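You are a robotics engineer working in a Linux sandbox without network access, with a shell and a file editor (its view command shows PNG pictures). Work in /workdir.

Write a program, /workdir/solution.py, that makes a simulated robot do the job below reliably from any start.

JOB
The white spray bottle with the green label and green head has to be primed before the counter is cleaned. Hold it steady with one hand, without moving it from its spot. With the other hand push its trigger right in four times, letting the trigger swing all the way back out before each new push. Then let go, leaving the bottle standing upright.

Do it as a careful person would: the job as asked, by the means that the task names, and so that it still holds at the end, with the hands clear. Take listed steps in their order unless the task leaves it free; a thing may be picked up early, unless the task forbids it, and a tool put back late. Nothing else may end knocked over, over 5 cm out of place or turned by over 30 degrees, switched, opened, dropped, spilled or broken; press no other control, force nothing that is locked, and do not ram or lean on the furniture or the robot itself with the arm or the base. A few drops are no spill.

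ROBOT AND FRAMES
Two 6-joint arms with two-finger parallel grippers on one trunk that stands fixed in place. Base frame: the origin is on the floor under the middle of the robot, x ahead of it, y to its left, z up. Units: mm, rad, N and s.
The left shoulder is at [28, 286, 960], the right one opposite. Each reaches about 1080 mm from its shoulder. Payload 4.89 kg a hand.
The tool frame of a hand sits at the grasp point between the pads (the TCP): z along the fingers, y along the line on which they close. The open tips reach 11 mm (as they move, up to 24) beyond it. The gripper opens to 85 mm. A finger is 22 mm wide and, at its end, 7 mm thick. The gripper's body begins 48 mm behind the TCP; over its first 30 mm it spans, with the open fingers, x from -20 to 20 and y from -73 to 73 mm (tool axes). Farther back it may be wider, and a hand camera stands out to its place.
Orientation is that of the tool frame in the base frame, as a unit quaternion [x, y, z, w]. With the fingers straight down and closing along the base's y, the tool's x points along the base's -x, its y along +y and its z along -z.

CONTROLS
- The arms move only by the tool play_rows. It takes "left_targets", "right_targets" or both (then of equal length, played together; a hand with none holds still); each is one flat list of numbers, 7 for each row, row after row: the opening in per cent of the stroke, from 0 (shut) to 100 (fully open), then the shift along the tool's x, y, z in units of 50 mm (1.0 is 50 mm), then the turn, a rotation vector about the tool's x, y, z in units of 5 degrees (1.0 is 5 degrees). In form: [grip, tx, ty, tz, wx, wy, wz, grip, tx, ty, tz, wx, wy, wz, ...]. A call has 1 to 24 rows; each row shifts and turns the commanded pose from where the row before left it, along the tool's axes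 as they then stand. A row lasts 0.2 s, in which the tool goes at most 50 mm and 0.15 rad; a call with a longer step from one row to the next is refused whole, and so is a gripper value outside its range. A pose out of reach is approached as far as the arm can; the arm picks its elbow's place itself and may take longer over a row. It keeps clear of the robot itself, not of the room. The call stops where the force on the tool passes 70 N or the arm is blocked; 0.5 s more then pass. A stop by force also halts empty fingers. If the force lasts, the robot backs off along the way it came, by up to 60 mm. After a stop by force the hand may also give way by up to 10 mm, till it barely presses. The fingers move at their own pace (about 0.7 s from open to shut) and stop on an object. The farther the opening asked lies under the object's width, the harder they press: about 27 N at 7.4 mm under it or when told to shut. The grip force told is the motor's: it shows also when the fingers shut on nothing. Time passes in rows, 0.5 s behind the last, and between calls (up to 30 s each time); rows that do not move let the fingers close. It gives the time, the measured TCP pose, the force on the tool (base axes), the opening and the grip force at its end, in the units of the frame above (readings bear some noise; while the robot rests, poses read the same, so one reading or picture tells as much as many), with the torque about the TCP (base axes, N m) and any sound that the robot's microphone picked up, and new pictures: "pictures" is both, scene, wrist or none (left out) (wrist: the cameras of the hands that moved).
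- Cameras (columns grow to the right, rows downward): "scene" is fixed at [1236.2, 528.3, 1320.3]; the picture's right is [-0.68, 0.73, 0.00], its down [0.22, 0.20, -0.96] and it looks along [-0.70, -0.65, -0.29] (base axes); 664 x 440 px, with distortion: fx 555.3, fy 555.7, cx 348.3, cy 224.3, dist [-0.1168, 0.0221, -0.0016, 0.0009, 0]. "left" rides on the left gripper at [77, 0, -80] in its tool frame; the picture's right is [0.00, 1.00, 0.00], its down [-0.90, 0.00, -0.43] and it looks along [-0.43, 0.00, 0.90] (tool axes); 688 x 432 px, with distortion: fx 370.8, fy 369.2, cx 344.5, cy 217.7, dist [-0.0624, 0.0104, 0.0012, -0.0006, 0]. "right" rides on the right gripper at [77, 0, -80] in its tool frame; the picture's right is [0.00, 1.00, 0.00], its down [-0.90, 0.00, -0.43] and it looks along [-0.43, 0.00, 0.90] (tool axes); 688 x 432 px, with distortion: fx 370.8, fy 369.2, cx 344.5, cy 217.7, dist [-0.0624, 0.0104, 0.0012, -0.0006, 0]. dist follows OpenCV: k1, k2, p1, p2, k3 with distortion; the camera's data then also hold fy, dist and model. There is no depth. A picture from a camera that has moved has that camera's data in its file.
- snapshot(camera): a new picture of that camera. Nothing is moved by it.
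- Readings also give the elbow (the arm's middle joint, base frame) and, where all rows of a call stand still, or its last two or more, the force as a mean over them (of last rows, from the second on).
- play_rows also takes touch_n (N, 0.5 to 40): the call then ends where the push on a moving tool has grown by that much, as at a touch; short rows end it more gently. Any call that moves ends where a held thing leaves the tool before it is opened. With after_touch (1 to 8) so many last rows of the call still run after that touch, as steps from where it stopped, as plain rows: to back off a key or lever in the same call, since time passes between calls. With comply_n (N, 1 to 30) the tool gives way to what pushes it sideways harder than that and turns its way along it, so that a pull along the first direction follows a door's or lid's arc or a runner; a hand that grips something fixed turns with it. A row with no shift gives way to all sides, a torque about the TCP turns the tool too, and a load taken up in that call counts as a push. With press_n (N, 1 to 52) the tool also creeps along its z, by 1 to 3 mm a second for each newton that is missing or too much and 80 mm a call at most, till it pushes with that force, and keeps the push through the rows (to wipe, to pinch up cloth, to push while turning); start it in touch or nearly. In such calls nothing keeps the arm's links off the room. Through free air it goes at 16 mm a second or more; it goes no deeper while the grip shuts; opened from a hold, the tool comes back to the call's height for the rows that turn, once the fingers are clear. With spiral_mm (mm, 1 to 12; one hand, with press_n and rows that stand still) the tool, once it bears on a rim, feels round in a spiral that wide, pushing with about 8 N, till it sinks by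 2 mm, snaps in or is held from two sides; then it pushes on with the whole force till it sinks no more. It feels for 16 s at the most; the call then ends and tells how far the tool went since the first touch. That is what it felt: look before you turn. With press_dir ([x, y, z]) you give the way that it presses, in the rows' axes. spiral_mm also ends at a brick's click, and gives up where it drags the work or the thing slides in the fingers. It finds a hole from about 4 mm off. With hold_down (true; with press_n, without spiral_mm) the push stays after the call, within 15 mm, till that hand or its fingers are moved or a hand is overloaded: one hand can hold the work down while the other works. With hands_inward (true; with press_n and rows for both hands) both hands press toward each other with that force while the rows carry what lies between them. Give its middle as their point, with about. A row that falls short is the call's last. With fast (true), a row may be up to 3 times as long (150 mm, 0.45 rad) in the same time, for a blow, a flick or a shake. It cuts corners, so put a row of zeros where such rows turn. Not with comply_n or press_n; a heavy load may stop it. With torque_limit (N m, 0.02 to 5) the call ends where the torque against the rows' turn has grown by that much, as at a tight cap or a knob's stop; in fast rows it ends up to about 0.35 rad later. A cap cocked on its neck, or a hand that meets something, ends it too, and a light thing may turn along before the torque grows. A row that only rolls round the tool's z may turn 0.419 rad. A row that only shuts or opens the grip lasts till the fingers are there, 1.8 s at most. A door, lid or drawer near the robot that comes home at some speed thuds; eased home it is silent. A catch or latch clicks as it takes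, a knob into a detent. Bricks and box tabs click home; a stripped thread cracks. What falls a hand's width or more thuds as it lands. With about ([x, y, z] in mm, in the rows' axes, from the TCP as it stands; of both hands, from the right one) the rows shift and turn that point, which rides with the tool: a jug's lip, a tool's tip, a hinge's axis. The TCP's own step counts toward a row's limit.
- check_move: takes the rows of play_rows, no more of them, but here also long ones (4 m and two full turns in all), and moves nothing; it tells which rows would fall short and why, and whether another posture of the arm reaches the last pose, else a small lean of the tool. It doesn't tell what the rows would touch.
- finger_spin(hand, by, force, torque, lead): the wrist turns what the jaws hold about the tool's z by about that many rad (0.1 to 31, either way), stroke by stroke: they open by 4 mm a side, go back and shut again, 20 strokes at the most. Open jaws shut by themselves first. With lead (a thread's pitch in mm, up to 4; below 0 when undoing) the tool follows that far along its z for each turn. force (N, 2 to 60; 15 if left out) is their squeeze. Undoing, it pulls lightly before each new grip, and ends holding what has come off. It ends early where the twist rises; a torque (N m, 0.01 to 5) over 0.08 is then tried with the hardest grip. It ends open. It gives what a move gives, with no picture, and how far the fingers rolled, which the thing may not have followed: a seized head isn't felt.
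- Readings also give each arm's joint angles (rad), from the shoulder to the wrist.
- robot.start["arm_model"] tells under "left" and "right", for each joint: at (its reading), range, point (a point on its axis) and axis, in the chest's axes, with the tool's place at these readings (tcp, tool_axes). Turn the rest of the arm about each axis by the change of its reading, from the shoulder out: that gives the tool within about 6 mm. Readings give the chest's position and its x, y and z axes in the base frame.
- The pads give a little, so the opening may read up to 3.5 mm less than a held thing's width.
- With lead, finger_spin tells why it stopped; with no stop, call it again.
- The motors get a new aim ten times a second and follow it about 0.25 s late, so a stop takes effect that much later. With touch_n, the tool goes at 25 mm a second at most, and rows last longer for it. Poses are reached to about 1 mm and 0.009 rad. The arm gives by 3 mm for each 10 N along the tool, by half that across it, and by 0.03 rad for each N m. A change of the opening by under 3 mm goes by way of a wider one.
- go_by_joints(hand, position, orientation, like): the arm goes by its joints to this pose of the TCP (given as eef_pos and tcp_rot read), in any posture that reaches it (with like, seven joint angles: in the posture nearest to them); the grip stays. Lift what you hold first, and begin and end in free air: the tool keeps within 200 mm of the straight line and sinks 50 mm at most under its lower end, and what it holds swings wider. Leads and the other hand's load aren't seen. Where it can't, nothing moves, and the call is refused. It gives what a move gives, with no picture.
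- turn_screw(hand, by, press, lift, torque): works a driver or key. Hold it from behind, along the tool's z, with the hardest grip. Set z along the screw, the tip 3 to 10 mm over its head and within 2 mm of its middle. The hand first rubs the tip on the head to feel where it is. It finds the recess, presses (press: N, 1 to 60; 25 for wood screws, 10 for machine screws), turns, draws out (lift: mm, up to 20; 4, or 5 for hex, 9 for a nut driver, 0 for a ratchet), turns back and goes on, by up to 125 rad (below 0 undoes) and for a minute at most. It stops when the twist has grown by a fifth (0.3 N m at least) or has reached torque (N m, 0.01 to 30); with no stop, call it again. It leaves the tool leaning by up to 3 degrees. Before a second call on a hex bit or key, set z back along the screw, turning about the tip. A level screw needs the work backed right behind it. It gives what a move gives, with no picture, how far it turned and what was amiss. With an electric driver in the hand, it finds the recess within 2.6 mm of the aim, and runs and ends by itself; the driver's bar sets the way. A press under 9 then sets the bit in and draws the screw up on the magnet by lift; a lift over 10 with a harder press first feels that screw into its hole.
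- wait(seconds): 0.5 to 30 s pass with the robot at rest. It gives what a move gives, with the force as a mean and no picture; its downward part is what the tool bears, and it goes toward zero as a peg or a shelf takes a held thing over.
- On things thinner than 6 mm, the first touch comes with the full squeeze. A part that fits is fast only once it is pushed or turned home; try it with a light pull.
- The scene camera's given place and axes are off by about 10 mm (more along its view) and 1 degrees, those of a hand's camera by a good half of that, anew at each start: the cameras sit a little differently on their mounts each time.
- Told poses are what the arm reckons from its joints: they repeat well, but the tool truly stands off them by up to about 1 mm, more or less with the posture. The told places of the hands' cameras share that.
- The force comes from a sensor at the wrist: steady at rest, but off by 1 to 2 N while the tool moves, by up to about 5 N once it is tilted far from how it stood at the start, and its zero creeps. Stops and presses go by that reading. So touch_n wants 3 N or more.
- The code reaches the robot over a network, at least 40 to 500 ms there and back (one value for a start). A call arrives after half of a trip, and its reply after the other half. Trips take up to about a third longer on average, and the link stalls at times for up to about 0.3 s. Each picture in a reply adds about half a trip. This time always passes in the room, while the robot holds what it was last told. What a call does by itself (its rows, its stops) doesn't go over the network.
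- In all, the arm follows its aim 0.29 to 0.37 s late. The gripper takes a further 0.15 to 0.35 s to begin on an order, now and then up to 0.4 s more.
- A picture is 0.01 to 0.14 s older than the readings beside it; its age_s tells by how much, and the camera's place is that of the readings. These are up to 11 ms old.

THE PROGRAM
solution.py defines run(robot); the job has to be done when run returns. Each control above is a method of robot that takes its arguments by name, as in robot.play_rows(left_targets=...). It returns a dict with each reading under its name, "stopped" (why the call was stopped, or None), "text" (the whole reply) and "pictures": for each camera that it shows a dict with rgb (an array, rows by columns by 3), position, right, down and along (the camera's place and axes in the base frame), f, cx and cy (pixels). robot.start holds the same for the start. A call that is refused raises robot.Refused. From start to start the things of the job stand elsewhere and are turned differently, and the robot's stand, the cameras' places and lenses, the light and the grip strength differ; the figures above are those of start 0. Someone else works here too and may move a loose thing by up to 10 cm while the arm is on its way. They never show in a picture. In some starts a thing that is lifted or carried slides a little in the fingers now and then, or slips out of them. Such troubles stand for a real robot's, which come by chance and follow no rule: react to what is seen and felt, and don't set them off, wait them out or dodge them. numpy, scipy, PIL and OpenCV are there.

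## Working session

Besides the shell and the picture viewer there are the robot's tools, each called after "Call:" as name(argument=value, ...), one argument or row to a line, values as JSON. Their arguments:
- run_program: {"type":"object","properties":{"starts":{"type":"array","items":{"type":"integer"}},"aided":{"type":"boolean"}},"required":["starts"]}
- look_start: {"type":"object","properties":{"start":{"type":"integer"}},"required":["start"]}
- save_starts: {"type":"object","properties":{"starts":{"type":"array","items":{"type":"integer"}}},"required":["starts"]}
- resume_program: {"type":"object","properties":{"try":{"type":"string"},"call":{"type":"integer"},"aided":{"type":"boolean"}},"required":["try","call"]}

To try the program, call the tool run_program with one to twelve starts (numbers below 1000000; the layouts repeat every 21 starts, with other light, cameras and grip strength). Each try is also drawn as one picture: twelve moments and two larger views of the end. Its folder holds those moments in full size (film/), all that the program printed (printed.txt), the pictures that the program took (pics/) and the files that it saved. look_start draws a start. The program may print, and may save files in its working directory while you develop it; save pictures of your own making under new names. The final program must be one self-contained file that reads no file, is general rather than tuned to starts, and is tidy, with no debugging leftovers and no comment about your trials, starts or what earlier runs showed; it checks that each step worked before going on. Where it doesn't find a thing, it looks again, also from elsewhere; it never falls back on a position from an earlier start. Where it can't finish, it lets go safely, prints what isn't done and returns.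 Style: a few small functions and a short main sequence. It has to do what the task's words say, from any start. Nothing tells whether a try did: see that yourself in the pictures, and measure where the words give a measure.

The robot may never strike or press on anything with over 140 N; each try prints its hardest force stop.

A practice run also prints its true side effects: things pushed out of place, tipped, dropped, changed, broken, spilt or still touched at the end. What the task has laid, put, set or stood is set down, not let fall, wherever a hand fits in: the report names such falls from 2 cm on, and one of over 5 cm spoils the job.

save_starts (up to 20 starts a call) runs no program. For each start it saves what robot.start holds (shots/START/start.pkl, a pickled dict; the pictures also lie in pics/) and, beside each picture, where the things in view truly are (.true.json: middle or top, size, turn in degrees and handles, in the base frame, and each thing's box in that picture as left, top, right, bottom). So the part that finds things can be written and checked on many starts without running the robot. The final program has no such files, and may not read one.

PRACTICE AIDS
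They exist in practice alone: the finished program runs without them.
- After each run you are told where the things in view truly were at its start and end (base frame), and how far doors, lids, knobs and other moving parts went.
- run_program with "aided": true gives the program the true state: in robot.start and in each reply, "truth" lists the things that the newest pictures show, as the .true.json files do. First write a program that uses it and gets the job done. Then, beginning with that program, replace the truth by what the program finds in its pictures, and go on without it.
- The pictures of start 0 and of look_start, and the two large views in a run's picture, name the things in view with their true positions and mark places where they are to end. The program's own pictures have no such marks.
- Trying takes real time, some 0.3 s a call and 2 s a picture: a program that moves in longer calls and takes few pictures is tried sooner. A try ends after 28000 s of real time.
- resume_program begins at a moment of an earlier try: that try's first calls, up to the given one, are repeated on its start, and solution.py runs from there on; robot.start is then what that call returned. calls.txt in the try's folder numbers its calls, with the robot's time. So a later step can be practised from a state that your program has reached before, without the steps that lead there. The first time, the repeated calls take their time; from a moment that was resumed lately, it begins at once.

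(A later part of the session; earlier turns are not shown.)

```bash
cd /workdir && cat solution.py
```

```text
"""Primes the spray bottle: one hand holds it by the head while the other pushes the trigger in four times.

A bottle pose is [x, y, z, heading]: the point of its foot under the neck (mm) and the nozzle's direction (degrees).
The bottle's own frame starts at that point, with x toward the nozzle and z up. A tool pose is (position, axes).
"""
from collections import namedtuple
from contextlib import suppress
from itertools import product

import cv2
import numpy as np
from scipy import ndimage
from scipy.spatial.distance import cdist
from scipy.spatial.transform import Rotation

PUSHES = 4
STAND_OFF = 130.0  # mm behind its working pose that a hand waits
ASIDE = 25.0  # mm that the pushing hand waits in front of the trigger, so that its fingers hide nothing
CLEAR = 10.0  # mm between the fingers and the trigger before a push
PRESS_DOWN = 4.0  # mm that the holding hand sinks, so that the foot stays put on the counter
TOUCH_FORCE, STOP_FORCE = 2.5, 12.5  # N, less than starts the trigger and more than its spring bears
WHOLE_STROKE = 9.5  # mm, the least that a push from all the way out to the stop measures
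UP = np.array([0.0, 0.0, 1.0])
MIRROR = {"left": np.array([1.0, -1.0, 1.0]), "right": np.ones(3)}


class Trouble(Exception):
    """A step did not work."""


def direction(azimuth, dip=0.0):
    a, d = np.radians([azimuth, dip])
    return np.array([np.cos(a) * np.cos(d), np.sin(a) * np.cos(d), -np.sin(d)])


def tool_axes(z, x):
    x = x - z * (x @ z)
    x = x / np.linalg.norm(x)
    return np.column_stack([x, np.cross(z, x), z])


def bottle_axes(bottle):
    return np.column_stack([direction(bottle[3]), direction(bottle[3] + 90), UP])


def close_to(a, b, distance, angle):
    return np.linalg.norm(a[:3] - b[:3]) < distance and abs((a[3] - b[3] + 180) % 360 - 180) < angle


def other(hand):
    return "left" if hand == "right" else "right"


# ---------------------------------------------------------------- the arms' kinematics and the room they take

SHOULDER = np.array([60.0, -420.0, 960.0])
UPPER_ARM, FOREARM, WRIST_SIDE, WRIST_LINK, HAND_LENGTH = 425.0, 392.0, 134.0, 100.0, 242.0
JOINT_MIN = np.array([-2.96, -1.65, 0.15, -1.15, 0.1, -3.05])
JOINT_MAX = np.array([2.96, 1.95, 2.86, 4.76, 3.04, 3.05])


def forward(hand, q):
    """The tool's position and axes at these joint angles, and the ends of the arm's links."""
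    out = np.array([np.cos(q[0]), np.sin(q[0]), 0.0])
    side = np.cross(UP, out)
    pitch = np.cumsum([q[1], q[2], np.pi / 2 - q[3], np.pi / 2])
    upper, fore, link, down = np.outer(np.sin(pitch), out) + np.outer(np.cos(pitch), UP)
    z = down * np.sin(q[4]) + side * np.cos(q[4])
    x = -link * np.cos(q[5]) + np.cross(link, z) * np.sin(q[5])
    steps = [SHOULDER + 138 * side, UPPER_ARM * upper, -131 * side, FOREARM * fore,
             (WRIST_SIDE - 7) * side, WRIST_LINK * link, HAND_LENGTH * z]
    chain = np.cumsum(steps, axis=0) * MIRROR[hand]
    return chain[-1], tool_axes(z * MIRROR[hand], x * MIRROR[hand]), chain


def inverse(hand, position, axes):
    """The joint angles for a tool pose, elbow up."""
    x, z = axes[:, 0] * MIRROR[hand], axes[:, 2] * MIRROR[hand]
    wrist = position * MIRROR[hand] - HAND_LENGTH * z - SHOULDER
    swing = np.arctan2(wrist[1], wrist[0]) - np.arcsin(min(1.0, WRIST_SIDE / np.hypot(*wrist[:2])))
    out = np.array([np.cos(swing), np.sin(swing), 0.0])
    pitch = np.arctan2(-z @ out, -z[2])
    link = np.cos(pitch) * out - np.sin(pitch) * UP
    reach, rise = (wrist - WRIST_LINK * link) @ out, wrist[2] - WRIST_LINK * link[2]
    elbow = np.arccos(np.clip((reach**2 + rise**2 - UPPER_ARM**2 - FOREARM**2) / (2 * UPPER_ARM * FOREARM), -1, 1))
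    lift = np.arctan2(reach, rise) - np.arctan2(FOREARM * np.sin(elbow), UPPER_ARM + FOREARM * np.cos(elbow))
    bend = np.arccos(np.clip(z[1] * out[0] - z[0] * out[1], -1, 1))
    roll = np.arctan2(x @ np.cross(link, z), -x @ link)
    return np.array([swing, lift, elbow, lift + elbow - pitch, bend, roll])


def balls(rods):
    """Balls (x, y, z, radius) along rods given as (start, end, radius)."""
    rows = []
    for start, end, radius in rods:
        count = 1 + int(np.ceil(np.linalg.norm(np.subtract(end, start)) / radius))
        rows.append(np.column_stack([np.linspace(start, end, count), np.full(count, radius)]))
    return np.vstack(rows)


def hand_balls(opening):
    """Wrist, camera and fingers in the tool's frame; the pads come last."""
    rods = [((0, 0, -125), (0, 0, -215), 42), ((0, 0, -250), (0, 0, -250), 58), ((0, -35, -78), (0, 35, -78), 20),
            ((45, 0, -112), (84, 0, -93), 10), ((84, 0, -93), (84, 0, -93), 22), ((-48, 0, -96), (-48, 0, -96), 30)]
    half, back = opening / 2, 13 * (opening / 85) ** 2
    for side in (-1, 1):
        rods += [((0, side * (half + 20), -31 - back), (0, side * (50 + half / 4), -66 - back), 13),
                 ((0, side * (half + 7), -28 - back), (0, side * 13, -75), 18)]
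    pads = [(0, side * (half + 2), z - back, 11) for side in (-1, 1) for z in (-8, 3, 14)]
    return np.vstack([balls(rods), pads])


OPEN_HAND, HOLDING_HAND, SHUT_HAND, PAD_BALLS = hand_balls(85), hand_balls(30), hand_balls(0), 6
BOTTLE_BALLS = balls([((-28, 0, 252), (32, 0, 256), 17), ((-35, 0, 235), (-35, 0, 235), 13),
                      ((51, 0, 259), (51, 0, 259), 12), ((0, 0, 172), (0, 0, 222), 17),
                      ((-10, 0, 150), (10, 0, 150), 23), ((-22, 0, 120), (22, 0, 120), 28),
                      ((-24, 0, 90), (24, 0, 90), 30), ((-24, 0, 55), (24, 0, 55), 30)])


def placed(shape, position, axes):
    return np.column_stack([position + shape[:, :3] @ axes.T, shape[:, 3]])


def arm_balls(hand, q, shape):
    position, axes, chain = forward(hand, q)
    links = [(chain[0], chain[1], 65), (chain[2], chain[3], 52), (chain[3], chain[4], 56)]
    return np.vstack([balls(links), placed(shape, position, axes)])


def clearance(a, b):
    return (cdist(a[:, :3], b[:, :3]) - a[:, 3:] - b[:, 3]).min()


def room_at_counter(arm, bottle):
    """How far an arm stays from the bottle and from the layer of low things on the counter."""
    lowest = (arm[:, 2] - arm[:, 3])[arm[:, 0] > 300].min(initial=np.inf)
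    return clearance(arm, placed(BOTTLE_BALLS, bottle[:3], bottle_axes(bottle))), lowest - bottle[2] - 60


# ---------------------------------------------------------------- choosing the hands' poses at the bottle

class Place(namedtuple("Place", "hand liking point axes width")):
    """A hand's working pose in the bottle's frame, and the width of what it grips there."""

    def pose(self, bottle, back=0.0, out=0.0):
        """In the base frame, drawn back along the fingers and shifted out in the nozzle's direction."""
        frame = bottle_axes(bottle)
        return bottle[:3] + frame @ (self.point + [out, 0, 0] - back * self.axes[:, 2]), frame @ self.axes


def holds(hand):
    """Across the flat sides of the head or, less liked, round the neck's cone."""
    for lean, sign, along in product(range(-80, 71, 10), (-1, 1), (-8, 12)):
        z = direction(180, 90 - lean)
        yield Place(hand, 10 - abs(lean) / 20, [along, 0, 255] - 4 * z, tool_axes(z, sign * np.cross(z, [0, 1, 0])), 25)
    for azimuth, dip, sign in product(range(-90, 91, 15), (10, 25), (-1, 1)):
        z = direction(azimuth, dip)
        yield Place(hand, -abs(azimuth) / 20, [0, 0, 178] - 4 * z, tool_axes(z, sign * UP), 38)


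def pushes(hand):
    """Shut fingers that come from the side and lie against the front of the trigger's lower end."""
    for angle, side, dip in product((50, 60, 75, 90, 105), (-1, 1), (0, 10, 20, 30)):
        z = direction(180 + side * angle, dip)
        edge = np.array([45.0, 7 * side * np.sign(90 - angle), 207])
        point = edge + 14 * direction(side * (angle - 90)) - (6 if angle > 70 else 11) * z
        yield Place(hand, -(abs(angle - 75) + dip) / 15, point, tool_axes(z, -UP), 0)


def usable(places, bottle, stations, shape):
    """(margin, place, the arm's balls) for the places that an arm can take at all the (back, out) stations."""
    for place in places:
        joints = np.array([inverse(place.hand, *place.pose(bottle, *station)) for station in stations])
        margin = 100 * min((joints - JOINT_MIN).min(), (JOINT_MAX - joints).min())
        if margin > 0:
            arm = [arm_balls(place.hand, q, shape) for q in joints]
            to_bottle, to_counter = room_at_counter(np.vstack([a[:-PAD_BALLS] for a in arm]), bottle)
            margin = min(margin, 2 * to_bottle, to_counter)
        if margin > 0:
            yield margin, place, arm_balls(place.hand, joints[0], HOLDING_HAND) if place.width else np.vstack(arm)


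def plan(bottle):
    """The best pair of places, one to hold and one to push, that the two arms can take together."""
    def worth(margin, hold, push):
        return 20 * np.log(np.clip(margin, 1, 25)) + hold.liking + push.liking

    pairs = []
    for holder in MIRROR:
        holding = usable(holds(holder), bottle, [(0, 0), (STAND_OFF, 0)], OPEN_HAND)
        pushing = usable(pushes(other(holder)), bottle, [(0, -18), (0, CLEAR), (STAND_OFF, ASIDE)], SHUT_HAND)
        pairs += [(min(h[0], p[0]), h[1], p[1], h[2], p[2]) for h, p in product(holding, pushing)]
    best, choice = -np.inf, None
    for margin, hold, push, holding_arm, pushing_arm in sorted(pairs, key=lambda pair: -worth(*pair[:3])):
        if worth(margin, hold, push) <= best:
            break
        gap = clearance(holding_arm, pushing_arm)
        if gap > 3 and worth(min(margin, gap), hold, push) > best:
            best, choice = worth(min(margin, gap), hold, push), (hold, push)
    if choice is None:
        raise Trouble("the two hands cannot reach the bottle together")
    return choice


# ---------------------------------------------------------------- moving

class Arms:
    """The robot with its latest readings, and for each hand that is at the bottle its way out."""

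    def __init__(self, robot):
        self.robot, self.now = robot, robot.start
        self.grip = dict.fromkeys(MIRROR, 100)
        self.ways_out = {}

    def joints(self, hand):
        return np.delete(self.now[hand + "_joint angles"], 2)

    def pose(self, hand):
        return np.array(self.now[hand + "_eef_pos"]), Rotation.from_quat(self.now[hand + "_tcp_rot"]).as_matrix()

    def force(self, hand):
        return np.array(self.now.get(hand + "_mean force", self.now[hand + "_ft_force"]))

    def balls(self, hand, q):
        return arm_balls(hand, q, OPEN_HAND if self.grip[hand] else SHUT_HAND)

    def play(self, hand, steps=()):
        """Plays steps (shift in mm and turn in rad, in tool axes) and lets the arm settle."""
        rows = [[self.grip[hand], *(shift / 50), *(np.degrees(turn) / 5)] for shift, turn in steps]
        rows += [[self.grip[hand], 0, 0, 0, 0, 0, 0]] * 2
        for first in range(0, len(rows), 24):
            targets = {hand + "_targets": np.ravel(rows[first:first + 24]).tolist()}
            self.now = self.robot.play_rows(**targets, pictures="none")
            if self.now["stopped"]:
                raise Trouble(f"the {hand} arm was stopped ({self.now['stopped']})")

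    def shift(self, hand, by):
        """A short, slow move, in tool axes."""
        count = int(np.linalg.norm(by) / 8) + 1
        self.play(hand, [(by / count, np.zeros(3))] * count)

    def follow(self, hand, poses, pace):
        """Goes through the poses in straight lines, pace mm to a row."""
        steps, (start, start_axes) = [], self.pose(hand)
        for end, end_axes in poses:
            turn = Rotation.from_matrix(start_axes.T @ end_axes).as_rotvec()
            count = int(max(np.linalg.norm(end - start) / pace, np.linalg.norm(turn) / 0.14)) + 1
            for i in range(count):
                axes = start_axes @ Rotation.from_rotvec(turn * i / count).as_matrix()
                steps.append((axes.T @ (end - start) / count, turn / count))
            start, start_axes = end, end_axes
        self.play(hand, steps)
        if np.linalg.norm(self.pose(hand)[0] - poses[-1][0]) > 10:
            raise Trouble(f"the {hand} hand did not arrive")

    def set_grip(self, hand, opening):
        if opening != self.grip[hand]:
            self.grip[hand] = opening
            self.play(hand)


def route(arms, hand, goal, bottle):
    """Joint angles on a way to the goal that is clear of the other arm, the bottle and the counter, or None."""
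    start, other_arm = arms.joints(hand), arms.balls(other(hand), arms.joints(other(hand)))

    def room(q):
        arm = arms.balls(hand, q)
        at_counter = (np.inf, np.inf) if bottle is None else room_at_counter(arm, bottle)
        return np.array([clearance(arm, other_arm), *at_counter])

    def line(a, b):
        return list(np.linspace(a, b, 2 + int(np.abs(b - a).max() / 0.1))[1:])

    if room(goal)[0] < 0:
        return None
    at_ends = np.minimum(room(start), room(goal)) - 3
    detours = np.random.default_rng(0).normal(size=(150, 6)) * np.linspace(0, 0.6, 150)[:, None]
    vias = np.clip((start + goal) / 2 + detours, JOINT_MIN + 0.05, JOINT_MAX - 0.05)
    for wanted, via in product(([50, 110, 50], [30, 50, 30]), vias):
        path = line(start, via) + line(via, goal)
        if all((room(q) > np.minimum(wanted, at_ends)).all() for q in path):
            return path
    return None


def travel(arms, goals, bottle):
    """Takes the hands to their goal poses, one after the other, in an order that is free."""
    waiting = dict(goals)
    while waiting:
        routes = ((hand, route(arms, hand, inverse(hand, *pose), bottle)) for hand, pose in waiting.items())
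        hand, path = next((found for found in routes if found[1]), (None, None))
        if hand is None:
            raise Trouble("there is no free way for the arms")
        arms.follow(hand, [forward(hand, q)[:2] for q in path], pace=40)
        del waiting[hand]


def lookouts(turn=0, dip=44):
    """Poses high at the counter's edge from which both hands' cameras look over it."""
    return {hand: ([480, -230, 1320] * mirror, tool_axes(direction(18 + turn * mirror[1], dip) * mirror, -UP))
            for hand, mirror in MIRROR.items()}


# ---------------------------------------------------------------- seeing

def disc(height, radius):
    return np.array([radius * direction(angle) + height * UP for angle in range(0, 360, 20)])


def prism(outline, half_width):
    return np.array([(x, y, z) for x, z in outline for y in (-half_width, half_width)], float)


# The bottle's top as convex pieces (is green, corners): collar, stem, nozzle, trigger; then shroud and neck.
PIECES = [
    (1, np.vstack([disc(208, 15.3), disc(226, 15.3)])),
    (1, np.vstack([disc(226, 9.4), disc(238, 9.4)])),
    (1, prism([(45.4, 252.7), (56.5, 252.7), (56.5, 265), (45.4, 265)], 7.5)),
    (1, prism([(32.6, 243.7), (38.5, 245.7), (46.2, 221.3), (40.2, 221.3)], 5.8)),
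    (1, prism([(40.2, 221.3), (46.2, 221.3), (43.5, 201.7), (38.9, 201.7)], 5.8)),
    (0, prism([(22, 240.7), (44.4, 247.7), (44.4, 269.5), (22, 269)], 11.5)),
    (0, prism([(0, 238), (22, 240.7), (22, 269), (0, 268)], 11.5)),
    (0, prism([(-18, 236), (0, 238), (0, 268), (-18, 267)], 11.5)),
    (0, prism([(-18, 236), (-18, 267), (-31, 262), (-40, 231), (-34, 226)], 11.5)),
    (0, np.vstack([disc(185, 13.5), disc(208, 13.5)])),
]
COLLAR, NOZZLE, HEAD_MIDDLE = np.array([[0.0, 0, 219], [51, 0, 259], [15, 0, 235]])
FINGERTIP_CORNER = np.array([8.8, 42.6, 11.0])  # of the open hand, in the tool's frame
PATCH, GRAIN = 200, 0.75  # pixels along a view's side, and mm to a pixel
GOOD_MATCH, FAIR_MATCH = 0.55, 0.4  # overlaps that find the bottle, and that confirm it in a known place


def greenness(rgb):
    """0 to 1 for each pixel, with the colour cast taken out wherever the picture is not burnt out."""
    rgb = cv2.GaussianBlur(rgb.astype(np.float32), (0, 0), 0.7) + 1
    cast = np.median(rgb / rgb[..., 1:2], axis=(0, 1))
    red, green, blue = cv2.split(np.where(rgb > 230, rgb, rgb / cast))
    return np.clip(((green - np.maximum(red, blue)) / (green + 7) - 0.06) / 0.14, 0, 1)


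def sample(picture, image, points):
    """The image's values where the camera sees these points (rows by columns by 3); 0 out of view."""
    axes = np.column_stack([picture["right"], picture["down"], picture["along"]])
    x, y, depth = np.moveaxis((points - picture["position"]) @ axes, -1, 0)
    x, y = (np.clip(c / np.maximum(depth, 1), -1.5, 1.5) for c in (x, y))
    k1, k2, p1, p2, k3 = picture["dist"]
    r2 = x * x + y * y
    gain = 1 + r2 * (k1 + r2 * (k2 + r2 * k3))
    column = picture["cx"] + picture["f"] * (x * gain + 2 * p1 * x * y + p2 * (r2 + 2 * x * x))
    row = picture["cy"] + picture["fy"] * (y * gain + 2 * p2 * x * y + p1 * (r2 + 2 * y * y))
    return cv2.remap(np.float32(image), np.float32(column), np.float32(row), cv2.INTER_LINEAR) * (depth > 20)


def mount_error(pictures, position, axes):
    """How far a hand's camera sits from its told place (tool axes), judged by where it sees the open fingertips.

    The pictures show the dark fingers before different backgrounds; the last was taken at the given tool pose."""
    greys = [np.float32(picture["rgb"].max(axis=2)) for picture in pictures]
    light = np.max([np.minimum(grey / np.percentile(grey, 80), 0.9) for grey in greys], axis=0)
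    corner = np.ones((44, 36), np.float32)
    corner[:32, 12:] = 0
    found = []
    for side in (-1, 1):
        xs, ys = np.arange(-17, 32, 0.25), side * np.arange(25, 68, 0.25)
        plane = np.stack(np.broadcast_arrays(xs[:, None], ys, FINGERTIP_CORNER[2]), axis=-1)
        match = cv2.matchTemplate(sample(pictures[-1], light, position + plane @ axes.T), corner, cv2.TM_CCOEFF)
        column, row = cv2.minMaxLoc(match)[3]
        found.append(plane[row + 32, column + 12])
    scale = (found[1][1] - found[0][1]) / (2 * FINGERTIP_CORNER[1])
    told = (pictures[-1]["position"] - position) @ axes
    error = FINGERTIP_CORNER * [1, 0, 1] - (np.mean(found, axis=0) - told) / scale - told
    return error if abs(found[0][0] - found[1][0]) < 3 and np.linalg.norm(error) < 25 else np.zeros(3)


class View:
    """A square round a point that faces one camera: the green seen on it, and the green a bottle would show."""

    def __init__(self, picture, middle):
        self.eye = picture["position"]
        self.range = np.linalg.norm(middle - self.eye)
        self.axes = tool_axes((middle - self.eye) / self.range, np.array(picture["right"]))
        down, across = (np.indices((PATCH, PATCH))[..., None] - PATCH / 2) * GRAIN
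        self.seen = sample(picture, picture["green"], middle + across * self.axes[:, 0] + down * self.axes[:, 1])

    def expected(self, bottle, slip=(0, 0)):
        turn, origin = bottle_axes(bottle).T @ self.axes, (bottle[:3] - self.eye) @ self.axes + [*slip, 0]
        pieces = [(green, corners @ turn + origin) for green, corners in PIECES]
        image = np.zeros((PATCH, PATCH), np.float32)
        for green, corners in sorted(pieces, key=lambda piece: -np.linalg.norm(piece[1].mean(axis=0))):
            outline = corners[:, :2] / np.maximum(corners[:, 2:], 20) * self.range / GRAIN + PATCH / 2
            cv2.fillConvexPoly(image, cv2.convexHull(np.int32(np.round(16 * outline))), green, shift=4)
        return image

    def difference(self, bottle, slip, blur):
        step = int(blur / GRAIN)
        smooth = cv2.GaussianBlur(self.expected(bottle, slip) - self.seen, (0, 0), blur / GRAIN)
        return smooth[::step, ::step].ravel() * step * GRAIN


def overlap(views, bottle, slips):
    """The green both seen and expected, as a share of all the green on and near the bottle's head."""
    both = either = 0
    for view, slip in zip(views, slips):
        expected = view.expected(bottle, slip)
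        seen = view.seen * cv2.dilate(expected, np.ones((25, 25)))
        both, either = both + np.minimum(seen, expected).sum(), either + np.maximum(seen, expected).sum()
    return both / (either + 100)


def fit(pictures, bottle):
    """Moves the model onto the green in the pictures, each of which may slip a little; gives (overlap, pose)."""
    views = [View(picture, bottle[:3] + bottle_axes(bottle) @ HEAD_MIDDLE) for picture in pictures]
    state = np.append(bottle, np.zeros(2 * len(views)))

    def residual(x, blur):
        differences = [view.difference(x[:4], slip, blur) for view, slip in zip(views, x[4:].reshape(-1, 2))]
        return np.concatenate([*differences, x[4:]])

    for blur in np.repeat([6, 3, 1.5], 4):
        nudges = np.eye(len(state)) * blur / 2
        slopes = np.column_stack([(residual(state + d, blur) - residual(state - d, blur)) / blur for d in nudges])
        step = np.linalg.solve(slopes.T @ slopes + 0.01 * np.eye(len(state)), slopes.T @ residual(state, blur))
        state -= np.clip(step, -10, 10)
    return overlap(views, state[:4], state[4:].reshape(-1, 2)), state[:4]


def guesses(pictures):
    """The likeliest bottle poses, with collar or nozzle at a spot above the counter that is green in all pictures."""
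    points = np.moveaxis(np.mgrid[400:1200:6.0, -600:700:6.0, 1000:1300:6.0], 0, -1)
    green = np.prod([sample(picture, picture["green"], points.reshape(len(points), -1, 3)) for picture in pictures], 0)
    labels = ndimage.label(green.reshape(points.shape[:3]) > 0.2)[0]
    rated = []
    for label in 1 + np.argsort(-np.bincount(labels.ravel())[1:])[:20]:
        spot = points[labels == label].mean(axis=0)
        views = [View(picture, spot) for picture in pictures]
        for part, heading in product((COLLAR, NOZZLE), range(0, 360, 20)):
            bottle = np.append(spot - bottle_axes([0, 0, 0, heading]) @ part, heading)
            rated.append((overlap(views, bottle, np.zeros((len(views), 2))), bottle))
    chosen = []
    for _, bottle in sorted(rated, key=lambda entry: -entry[0]):
        if not any(close_to(bottle, earlier, 30, 50) for earlier in chosen):
            chosen.append(bottle)
    return chosen[:6]


class Cameras:
    """The two hands' cameras, with their mounts measured on the way to the lookouts."""

    def __init__(self, arms):
        self.arms = arms
        pictures = {hand: [arms.robot.start["pictures"][hand]] for hand in MIRROR}
        for goals in (lookouts(dip=65), lookouts()):
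            travel(arms, goals, None)
            for hand in MIRROR:
                pictures[hand].append(arms.robot.snapshot(camera=hand)["pictures"][hand])
        self.error = {hand: mount_error(pictures[hand], *arms.pose(hand)) for hand in MIRROR}

    def picture(self, hand):
        picture = self.arms.robot.snapshot(camera=hand)["pictures"][hand]
        position = picture["position"] + self.arms.pose(hand)[1] @ self.error[hand]
        return dict(picture, position=position, green=greenness(picture["rgb"]))

    def find(self, expected=None, watcher=None):
        """The bottle's pose as both hands see it, or as the watcher alone does if that is much clearer; else None."""
        pictures = {hand: self.picture(hand) for hand in MIRROR}
        both = list(pictures.values())
        fits = [fit(both, guess) for guess in guesses(both)]
        if expected is not None:
            match, bottle = fit([pictures[watcher]], expected)
            fits += [fit(both, expected), (match - 0.1, bottle)]
        match, bottle = max(fits, key=lambda entry: entry[0], default=(0, None))
        return bottle if match > GOOD_MATCH else None

    def still_there(self, watcher, bottle):
        match, seen = fit([self.picture(watcher)], bottle)
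        return match > FAIR_MATCH and close_to(seen, bottle, 15, 10)


# ---------------------------------------------------------------- the job

def raise_hands(arms):
    for hand in MIRROR:
        position, axes = arms.pose(hand)
        arms.follow(hand, [(np.append(position[:2], max(position[2], 1300)), axes)], pace=40)


def survey(arms, cameras, last_seen):
    """Looks for the bottle from the lookouts, turning until it shows; an earlier, closer look that agrees is kept."""
    for turn, dip in ((0, 44), (-25, 44), (25, 44), (0, 60), (0, 30)):
        travel(arms, lookouts(turn, dip), last_seen)
        bottle = cameras.find()
        if bottle is not None:
            return last_seen if last_seen is not None and close_to(bottle, last_seen, 30, 25) else bottle
    raise Trouble("the spray bottle was not found")


def has_hold(arms, hold):
    return abs(arms.now[hold.hand + "_finger_gap"] - hold.width) < 0.3 * hold.width


def grip(arms, cameras, bottle, hold):
    """Closes in on the bottle and grips it, for as long as the other hand sees it stay in its place."""
    arms.ways_out[hold.hand] = 100, [hold.pose(bottle, STAND_OFF)]
    for back, opening in ((50, 100), (0, 100), (0, 0)):
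        arms.follow(hold.hand, [hold.pose(bottle, back)], pace=12)
        arms.set_grip(hold.hand, opening)
        if not cameras.still_there(other(hold.hand), bottle):
            return False
    return has_hold(arms, hold)


def take_hold(arms, cameras):
    """Finds the bottle, brings both hands to it and steadies it with one; begins anew if it has been moved."""
    bottle = None
    for _ in range(5):
        bottle = survey(arms, cameras, bottle)
        hold, push = plan(bottle)
        arms.set_grip(hold.hand, 100)
        arms.set_grip(push.hand, 0)
        travel(arms, {hold.hand: hold.pose(bottle, STAND_OFF), push.hand: push.pose(bottle, STAND_OFF, ASIDE)}, bottle)
        seen = cameras.find(bottle, push.hand)
        if seen is not None and close_to(seen, bottle, 20, 10):
            if grip(arms, cameras, seen, hold):
                arms.shift(hold.hand, -PRESS_DOWN * UP @ hold.axes)
                return seen, hold, push
            let_go(arms)
            seen = cameras.find(seen, push.hand)
        bottle = bottle if seen is None else seen
    raise Trouble("the bottle could not be gripped")


def push_trigger(arms, bottle, hold, push):
    """Pushes in small steps till the trigger gives no more, then frees it; gives the stroke that was felt (mm)."""
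    outward, step = direction(bottle[3]), -2 * push.axes[0]
    unloaded, depths = arms.force(push.hand), []
    for count in range(1, 23):
        arms.shift(push.hand, step)
        force = (arms.force(push.hand) - unloaded) @ outward
        if force > TOUCH_FORCE:
            depths.append((arms.pose(hold.hand)[0] - arms.pose(push.hand)[0]) @ outward)
        stalled = len(depths) > 1 and depths[-1] - depths[-2] < 0.8
        if force > (STOP_FORCE if stalled else 1.5 * STOP_FORCE):
            break
    arms.shift(push.hand, -count * step)
    return depths[-1] - depths[0] if force > STOP_FORCE else 0


def prime(arms, bottle, hold, push):
    """Counts a push only if the trigger went its whole stroke, from all the way out to its stop."""
    way_in = [push.pose(bottle, STAND_OFF, ASIDE), push.pose(bottle, 0, CLEAR)]
    arms.ways_out[push.hand] = 0, way_in[::-1]
    arms.follow(push.hand, way_in, pace=15)
    done = 0
    for _ in range(PUSHES + 2):
        if done < PUSHES and has_hold(arms, hold):
            done += push_trigger(arms, bottle, hold, push) > WHOLE_STROKE
    if done < PUSHES:
        raise Trouble(f"only {done} of {PUSHES} pushes went right in")


def let_go(arms):
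    """Draws the hands away from the bottle, the last to come first."""
    while arms.ways_out:
        hand, (opening, poses) = arms.ways_out.popitem()
        arms.set_grip(hand, opening)
        arms.follow(hand, poses, pace=15)


def run(robot):
    arms = Arms(robot)
    try:
        raise_hands(arms)
        cameras = Cameras(arms)
        bottle, hold, push = take_hold(arms, cameras)
        prime(arms, bottle, hold, push)
        let_go(arms)
        if not cameras.still_there(push.hand, bottle):
            raise Trouble("the trigger was pushed, but the bottle is not seen upright on its spot")
        print("The bottle is primed and stands on its spot.")
    except (Trouble, robot.Refused) as problem:
        print(f"Not done: {problem}.")
        while arms.ways_out:
            with suppress(Trouble, robot.Refused):
                let_go(arms)
```

Call:
run_program(
  starts=[1062,2155,3374,4425,5518,6737,7830,8944,10037],
  aided=false,
)

```text
start 1062: the program ran to its end; ended at 173 s after 93 calls; force stops 0; side effects: none; picture: runs/012_start1062/film.png
truly, at the start (base frame, mm): spray bottle middle [823.0, 4.0, 1035.0], turned 24.0 degrees; sponge middle [720.0, -210.0, 916.0]; coaster middle [750.0, -420.0, 915.0], turned -76.0 degrees; coaster middle [750.0, -420.0, 909.0], turned -83.0 degrees; coaster middle [750.0, -420.0, 903.0], turned -90.0 degrees
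truly, at the end (base frame, mm): spray bottle middle [824.0, 4.0, 1035.0], turned 24.0 degrees; spray bottle trigger middle [790.0, -11.0, 1125.0], turned to -0.0 degrees (shut 0.0, open 20.0); sponge middle [720.0, -210.0, 916.0]; lane five send button middle [979.0, 106.0, 902.0], slid to -0.0 (shut 0.0, open 2.0)
truly, parts that move: spray bottle trigger turns from 0 (shut) to 20 (open) degrees: -0 at the start, -0 to 20 on the way, -0 at the end; lane five send button slides from 0 (shut) to 2 (open) mm: -0 at the start, -0 to -0 on the way, -0 at the end; lane six send button slides from 0 (shut) to 2 (open) mm: -0 at the start, -0 to -0 on the way, -0 at the end; lane four send button slides from 0 (shut) to 2 (open) mm: -0 at the start, -0 to -0 on the way, -0 at the end
The bottle is primed and stands on its spot.

start 2155: the program ran to its end; ended at 153 s after 103 calls; force stops 0; side effects: none; picture: runs/012_start2155/film.png
truly, at the start (base frame, mm): spray bottle middle [852.0, 130.0, 1035.0], turned 92.0 degrees; spray bottle trigger middle [854.0, 94.0, 1125.0], turned to -0.0 degrees (shut 0.0, open 20.0); sponge middle [720.0, -160.0, 916.0]
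truly, at the end (base frame, mm): spray bottle middle [853.0, 134.0, 1035.0], turned 92.0 degrees; spray bottle trigger middle [855.0, 97.0, 1125.0], turned to -0.0 degrees (shut 0.0, open 20.0); sponge middle [720.0, -160.0, 916.0]; lane five send button middle [979.0, 156.0, 902.0], slid to -0.0 (shut 0.0, open 2.0); lane six send button middle [1013.0, -77.0, 902.0], slid to -0.0 (shut 0.0, open 2.0); lane four send button middle [961.0, 388.0, 902.0], slid to -0.0 (shut 0.0, open 2.0); coaster middle [750.0, -370.0, 915.0], turned -76.0 degrees; coaster middle [750.0, -370.0, 909.0], turned -83.0 degrees; coaster middle [750.0, -370.0, 903.0], turned -90.0 degrees
truly, parts that move: spray bottle trigger turns from 0 (shut) to 20 (open) degrees: -0 at the start, -0 to 20 on the way, -0 at the end; lane five send button slides from 0 (shut) to 2 (open) mm: -0 at the start, -0 to -0 on the way, -0 at the end; lane four send button slides from 0 (shut) to 2 (open) mm: -0 at the start, -0 to -0 on the way, -0 at the end; lane six send button slides from 0 (shut) to 2 (open) mm: -0 at the start, -0 to -0 on the way, -0 at the end
The bottle is primed and stands on its spot.

start 3374: the program ran to its end; ended at 148 s after 99 calls; force stops 0; side effects: none; picture: runs/012_start3374/film.png
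truly, at the start (base frame, mm): spray bottle middle [780.0, -18.0, 1035.0], turned -135.0 degrees; spray bottle trigger middle [806.0, 7.0, 1125.0], turned to -0.0 degrees (shut 0.0, open 20.0); sponge middle [670.0, -210.0, 916.0]
truly, at the end (base frame, mm): spray bottle middle [777.0, -19.0, 1035.0], turned -137.0 degrees; spray bottle trigger middle [804.0, 6.0, 1125.0], turned to -0.0 degrees (shut 0.0, open 20.0); lane five send button middle [929.0, 106.0, 902.0], slid to -0.0 (shut 0.0, open 2.0); lane four send button middle [911.0, 339.0, 902.0], slid to -0.0 (shut 0.0, open 2.0); sponge middle [670.0, -210.0, 916.0]; lane six send button middle [963.0, -127.0, 902.0], slid to -0.0 (shut 0.0, open 2.0)
truly, parts that move: spray bottle trigger turns from 0 (shut) to 20 (open) degrees: -0 at the start, -0 to 20 on the way, -0 at the end; lane six send button slides from 0 (shut) to 2 (open) mm: -0 at the start, -0 to -0 on the way, -0 at the end; lane five send button slides from 0 (shut) to 2 (open) mm: -0 at the start, -0 to -0 on the way, -0 at the end; lane four send button slides from 0 (shut) to 2 (open) mm: -0 at the start, -0 to -0 on the way, -0 at the end; sugar syrup pump slides from 0 (shut) to 18 (open) mm: -0 at the start, -0 to -0 on the way, -0 at the end
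The bottle is primed and stands on its spot.

start 4425: the program ran to its end; ended at 152 s after 99 calls; force stops 0; side effects: none; picture: runs/012_start4425/film.png
truly, at the start (base frame, mm): spray bottle middle [824.0, 320.0, 1035.0], turned -25.0 degrees; spray bottle trigger middle [790.0, 335.0, 1125.0], turned to -0.0 degrees (shut 0.0, open 20.0); sponge middle [720.0, -160.0, 916.0]
truly, at the end (base frame, mm): spray bottle middle [825.0, 320.0, 1035.0], turned -25.0 degrees; spray bottle trigger middle [791.0, 335.0, 1125.0], turned to -0.0 degrees (shut 0.0, open 20.0); lane five send button middle [979.0, 156.0, 902.0], slid to -0.0 (shut 0.0, open 2.0); lane four send button middle [961.0, 388.0, 902.0], slid to -0.0 (shut 0.0, open 2.0)
truly, parts that move: spray bottle trigger turns from 0 (shut) to 20 (open) degrees: -0 at the start, -0 to 20 on the way, -0 at the end; lane four send button slides from 0 (shut) to 2 (open) mm: -0 at the start, -0 to -0 on the way, -0 at the end; lane five send button slides from 0 (shut) to 2 (open) mm: -0 at the start, -0 to -0 on the way, -0 at the end; lane three send button slides from 0 (shut) to 2 (open) mm: -0 at the start, -0 to -0 on the way, -0 at the end
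The bottle is primed and stands on its spot.

start 5518: the program ran to its end; ended at 135 s after 88 calls; force stops 0; side effects: none; picture: runs/012_start5518/film.png
truly, at the start (base frame, mm): spray bottle middle [873.0, -110.0, 1035.0], turned -30.0 degrees; spray bottle trigger middle [841.0, -92.0, 1125.0], turned to -0.0 degrees (shut 0.0, open 20.0); sponge middle [670.0, -210.0, 916.0]; coaster middle [700.0, -420.0, 915.0], turned -76.0 degrees; coaster middle [700.0, -420.0, 909.0], turned -83.0 degrees; coaster middle [700.0, -420.0, 903.0], turned -90.0 degrees; sugar syrup pump middle [965.0, -410.0, 1093.0], slid to -0.0 (shut 0.0, open 18.0); kitchen scale middle [730.0, -650.0, 909.0], turned -90.0 degrees; bar power switch middle [568.0, -400.0, 702.0], turned to 90.0 degrees (shut 0.0, open 90.0)
truly, at the end (base frame, mm): spray bottle middle [874.0, -109.0, 1035.0], turned -32.0 degrees; spray bottle trigger middle [843.0, -90.0, 1125.0], turned to -0.0 degrees (shut 0.0, open 20.0); sponge middle [670.0, -210.0, 916.0]; coaster middle [700.0, -420.0, 915.0], turned -76.0 degrees; coaster middle [700.0, -420.0, 909.0], turned -83.0 degrees; lane six send button middle [963.0, -127.0, 902.0], slid to -0.0 (shut 0.0, open 2.0); coaster middle [700.0, -420.0, 903.0], turned -90.0 degrees; sugar syrup pump middle [965.0, -410.0, 1093.0], slid to -0.0 (shut 0.0, open 18.0)
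truly, parts that move: spray bottle trigger turns from 0 (shut) to 20 (open) degrees: -0 at the start, -0 to 20 on the way, -0 at the end; sugar syrup pump slides from 0 (shut) to 18 (open) mm: -0 at the start, -0 to -0 on the way, -0 at the end; bar power switch turns from 0 (shut) to 90 (open) degrees: 90 at the start, 90 to 90 on the way, 90 at the end; lane six send button slides from 0 (shut) to 2 (open) mm: -0 at the start, -0 to -0 on the way, -0 at the end; lane five send button slides from 0 (shut) to 2 (open) mm: -0 at the start, -0 to -0 on the way, -0 at the end
The bottle is primed and stands on its spot.

start 6737: the program ran to its end; ended at 174 s after 102 calls; force stops 0; side effects: none; picture: runs/012_start6737/film.png
truly, at the start (base frame, mm): spray bottle middle [852.0, -32.0, 1035.0], turned -154.0 degrees; spray bottle trigger middle [885.0, -16.0, 1125.0], turned to -0.0 degrees (shut 0.0, open 20.0); sponge middle [720.0, -210.0, 916.0]; coaster middle [750.0, -420.0, 915.0], turned -76.0 degrees; coaster middle [750.0, -420.0, 909.0], turned -83.0 degrees; coaster middle [750.0, -420.0, 903.0], turned -90.0 degrees
truly, at the end (base frame, mm): spray bottle middle [849.0, -32.0, 1035.0], turned -153.0 degrees; spray bottle trigger middle [882.0, -15.0, 1125.0], turned to -0.0 degrees (shut 0.0, open 20.0); lane five send button middle [979.0, 106.0, 902.0], slid to -0.0 (shut 0.0, open 2.0); lane four send button middle [961.0, 338.0, 902.0], slid to -0.0 (shut 0.0, open 2.0); lane six send button middle [1013.0, -127.0, 902.0], slid to -0.0 (shut 0.0, open 2.0); sponge middle [720.0, -210.0, 916.0]; sugar syrup pump middle [1015.0, -410.0, 1093.0], slid to -0.0 (shut 0.0, open 18.0)
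truly, parts that move: spray bottle trigger turns from 0 (shut) to 20 (open) degrees: -0 at the start, -0 to 20 on the way, -0 at the end; lane six send button slides from 0 (shut) to 2 (open) mm: -0 at the start, -0 to -0 on the way, -0 at the end; sugar syrup pump slides from 0 (shut) to 18 (open) mm: -0 at the start, -0 to -0 on the way, -0 at the end; lane five send button slides from 0 (shut) to 2 (open) mm: -0 at the start, -0 to -0 on the way, -0 at the end; lane four send button slides from 0 (shut) to 2 (open) mm: -0 at the start, -0 to -0 on the way, -0 at the end
The bottle is primed and stands on its spot.

start 7830: the program ran to its end; ended at 147 s after 95 calls; force stops 0; side effects: none; picture: runs/012_start7830/film.png
truly, at the start (base frame, mm): spray bottle middle [798.0, 107.0, 1035.0], turned 83.0 degrees; spray bottle trigger middle [793.0, 70.0, 1125.0], turned to -0.0 degrees (shut 0.0, open 20.0); sponge middle [770.0, -160.0, 916.0]; coaster middle [800.0, -370.0, 915.0], turned -76.0 degrees; coaster middle [800.0, -370.0, 909.0], turned -83.0 degrees; coaster middle [800.0, -370.0, 903.0], turned -90.0 degrees
truly, at the end (base frame, mm): spray bottle middle [799.0, 108.0, 1035.0], turned 85.0 degrees; spray bottle trigger middle [796.0, 71.0, 1125.0], turned to -0.0 degrees (shut 0.0, open 20.0); sponge middle [770.0, -160.0, 916.0]
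truly, parts that move: spray bottle trigger turns from 0 (shut) to 20 (open) degrees: -0 at the start, -0 to 20 on the way, -0 at the end; lane five send button slides from 0 (shut) to 2 (open) mm: -0 at the start, -0 to -0 on the way, -0 at the end; lane four send button slides from 0 (shut) to 2 (open) mm: -0 at the start, -0 to -0 on the way, -0 at the end; lane six send button slides from 0 (shut) to 2 (open) mm: -0 at the start, -0 to -0 on the way, -0 at the end
The bottle is primed and stands on its spot.

start 8944: the program ran to its end; ended at 143 s after 90 calls; force stops 0; side effects: none; picture: runs/012_start8944/film.png
truly, at the start (base frame, mm): spray bottle middle [655.0, 211.0, 1035.0], turned 92.0 degrees; spray bottle trigger middle [657.0, 175.0, 1125.0], turned to -0.0 degrees (shut 0.0, open 20.0)
truly, at the end (base frame, mm): spray bottle middle [656.0, 213.0, 1035.0], turned 93.0 degrees; spray bottle trigger middle [658.0, 176.0, 1125.0], turned to -0.0 degrees (shut 0.0, open 20.0)
truly, parts that move: spray bottle trigger turns from 0 (shut) to 20 (open) degrees: -0 at the start, -0 to 20 on the way, -0 at the end; lane four send button slides from 0 (shut) to 2 (open) mm: -0 at the start, -0 to -0 on the way, -0 at the end; lane five send button slides from 0 (shut) to 2 (open) mm: -0 at the start, -0 to -0 on the way, -0 at the end
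The bottle is primed and stands on its spot.

start 10037: the program ran to its end; ended at 143 s after 91 calls; force stops 0; side effects: none; picture: runs/012_start10037/film.png
truly, at the start (base frame, mm): spray bottle middle [647.0, 58.0, 1035.0], turned 89.0 degrees; spray bottle trigger middle [647.0, 22.0, 1125.0], turned to -0.0 degrees (shut 0.0, open 20.0); sponge middle [720.0, -160.0, 916.0]; coaster middle [750.0, -370.0, 915.0], turned -76.0 degrees; coaster middle [750.0, -370.0, 909.0], turned -83.0 degrees; coaster middle [750.0, -370.0, 903.0], turned -90.0 degrees; bar power switch middle [618.0, -350.0, 702.0], turned to 90.0 degrees (shut 0.0, open 90.0)
truly, at the end (base frame, mm): spray bottle middle [647.0, 59.0, 1035.0], turned 90.0 degrees; spray bottle trigger middle [647.0, 23.0, 1125.0], turned to -0.0 degrees (shut 0.0, open 20.0); sponge middle [720.0, -160.0, 916.0]; coaster middle [750.0, -370.0, 915.0], turned -76.0 degrees
truly, parts that move: spray bottle trigger turns from 0 (shut) to 20 (open) degrees: -0 at the start, -0 to 20 on the way, -0 at the end; bar power switch turns from 0 (shut) to 90 (open) degrees: 90 at the start, 90 to 90 on the way, 90 at the end; lane five send button slides from 0 (shut) to 2 (open) mm: -0 at the start, -0 to -0 on the way, -0 at the end; lane six send button slides from 0 (shut) to 2 (open) mm: -0 at the start, -0 to -0 on the way, -0 at the end
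The bottle is primed and stands on its spot.
```

View /workdir/runs/012_start2155/film.png

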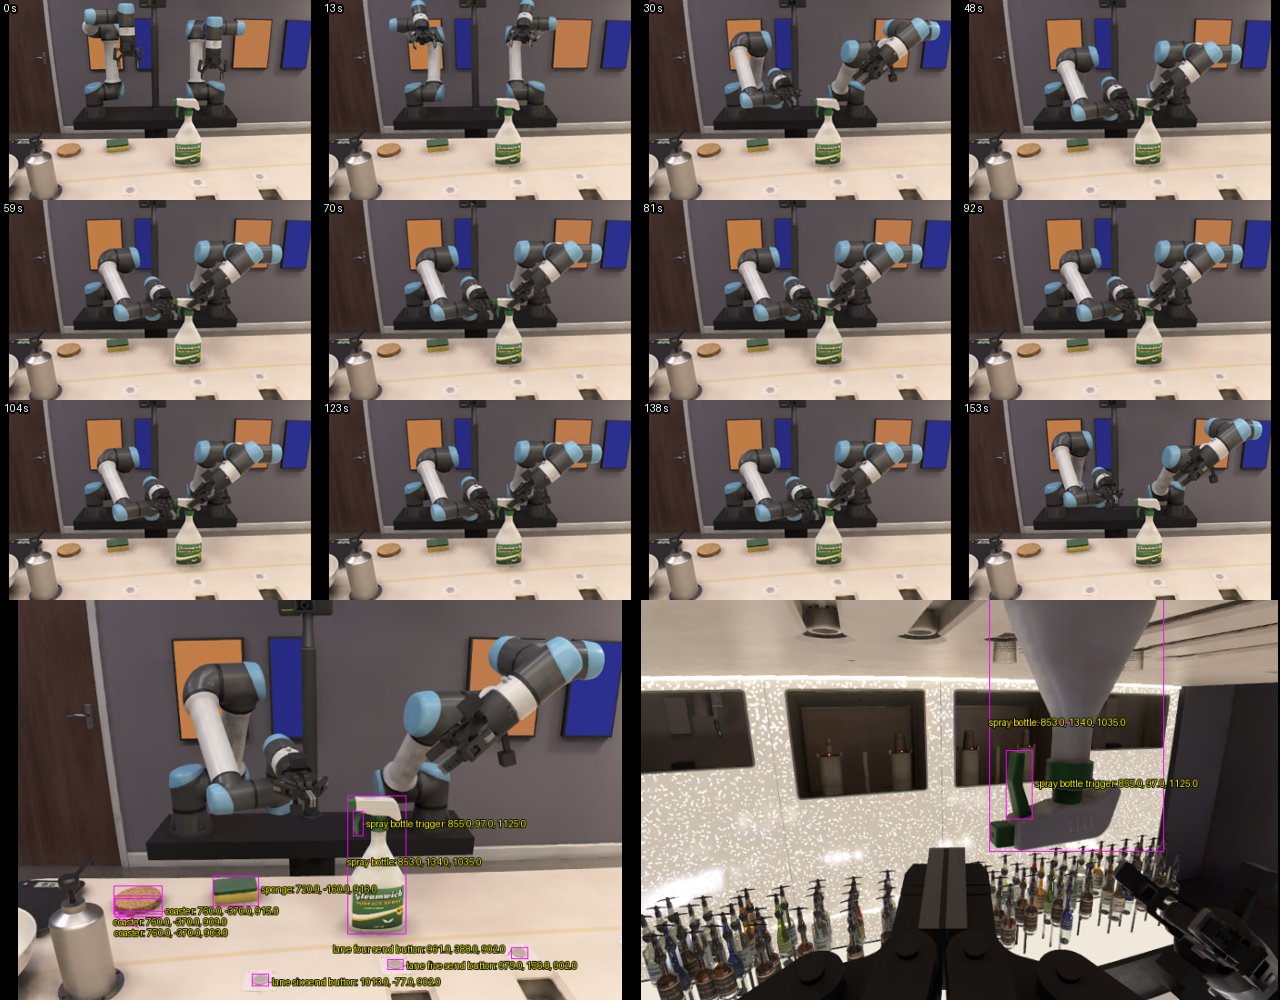

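```bash
cd /workdir && ls runs/012_start2155 runs/012_start2155/film && cat runs/012_start2155/calls.txt | cut -c1-200 | head -120
```

```text
runs/012_start2155:
calls.txt
film
film.png
pics
printed.txt
solution.py

runs/012_start2155/film:
00_0s.png
01_13s.png
02_30s.png
03_48s.png
04_59s.png
05_70s.png
06_81s.png
07_92s.png
08_104s.png
09_123s.png
10_138s.png
11_153s.png
1 1.9 s play_rows
2 3.7 s play_rows
3 6.0 s play_rows
4 8.4 s play_rows
5 8.5 s snapshot
6 8.6 s snapshot
7 11.0 s play_rows
8 13.4 s play_rows
9 13.5 s snapshot
10 13.6 s snapshot
11 15.3 s play_rows
12 16.8 s play_rows
13 16.9 s snapshot
14 17.1 s snapshot
15 21.1 s play_rows
16 25.4 s play_rows
17 29.8 s play_rows
18 29.9 s snapshot
19 30.0 s snapshot
20 34.4 s play_rows
21 34.4 s snapshot
22 36.7 s play_rows
23 36.8 s snapshot
24 38.3 s play_rows
25 40.5 s play_rows
26 40.5 s snapshot
27 42.0 s play_rows
28 45.2 s play_rows
29 46.5 s play_rows
30 47.9 s play_rows
31 49.2 s play_rows
32 50.6 s play_rows
33 52.0 s play_rows
34 53.3 s play_rows
35 54.6 s play_rows
36 56.0 s play_rows
37 57.4 s play_rows
38 58.7 s play_rows
39 60.1 s play_rows
40 61.4 s play_rows
41 62.8 s play_rows
42 64.1 s play_rows
43 65.5 s play_rows
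44 66.8 s play_rows
45 69.0 s play_rows
46 70.3 s play_rows
47 71.7 s play_rows
48 73.0 s play_rows
49 74.4 s play_rows
50 75.7 s play_rows
51 77.1 s play_rows
52 78.4 s play_rows
53 79.8 s play_rows
54 81.1 s play_rows
55 82.5 s play_rows
56 83.8 s play_rows
57 85.2 s play_rows
58 86.5 s play_rows
59 87.9 s play_rows
60 89.2 s play_rows
61 90.6 s play_rows
62 91.9 s play_rows
63 94.1 s play_rows
64 95.4 s play_rows
65 96.8 s play_rows
66 98.1 s play_rows
67 99.5 s play_rows
68 100.8 s play_rows
69 102.2 s play_rows
70 103.5 s play_rows
71 104.9 s play_rows
72 106.2 s play_rows
73 107.6 s play_rows
74 109.0 s play_rows
75 110.3 s play_rows
76 111.7 s play_rows
77 113.0 s play_rows
78 114.4 s play_rows
79 115.7 s play_rows
80 117.1 s play_rows
81 119.2 s play_rows
82 120.6 s play_rows
83 121.9 s play_rows
84 123.3 s play_rows
85 124.6 s play_rows
86 126.0 s play_rows
87 127.3 s play_rows
88 128.7 s play_rows
89 130.0 s play_rows
90 131.4 s play_rows
91 132.7 s play_rows
92 134.1 s play_rows
93 135.4 s play_rows
94 136.8 s play_rows
95 138.1 s play_rows
96 139.5 s play_rows
97 140.8 s play_rows
98 142.2 s play_rows
99 144.3 s play_rows
100 147.5 s play_rows
101 150.1 s play_rows
102 153.0 s play_rows
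103 153.1 s snapshot
```

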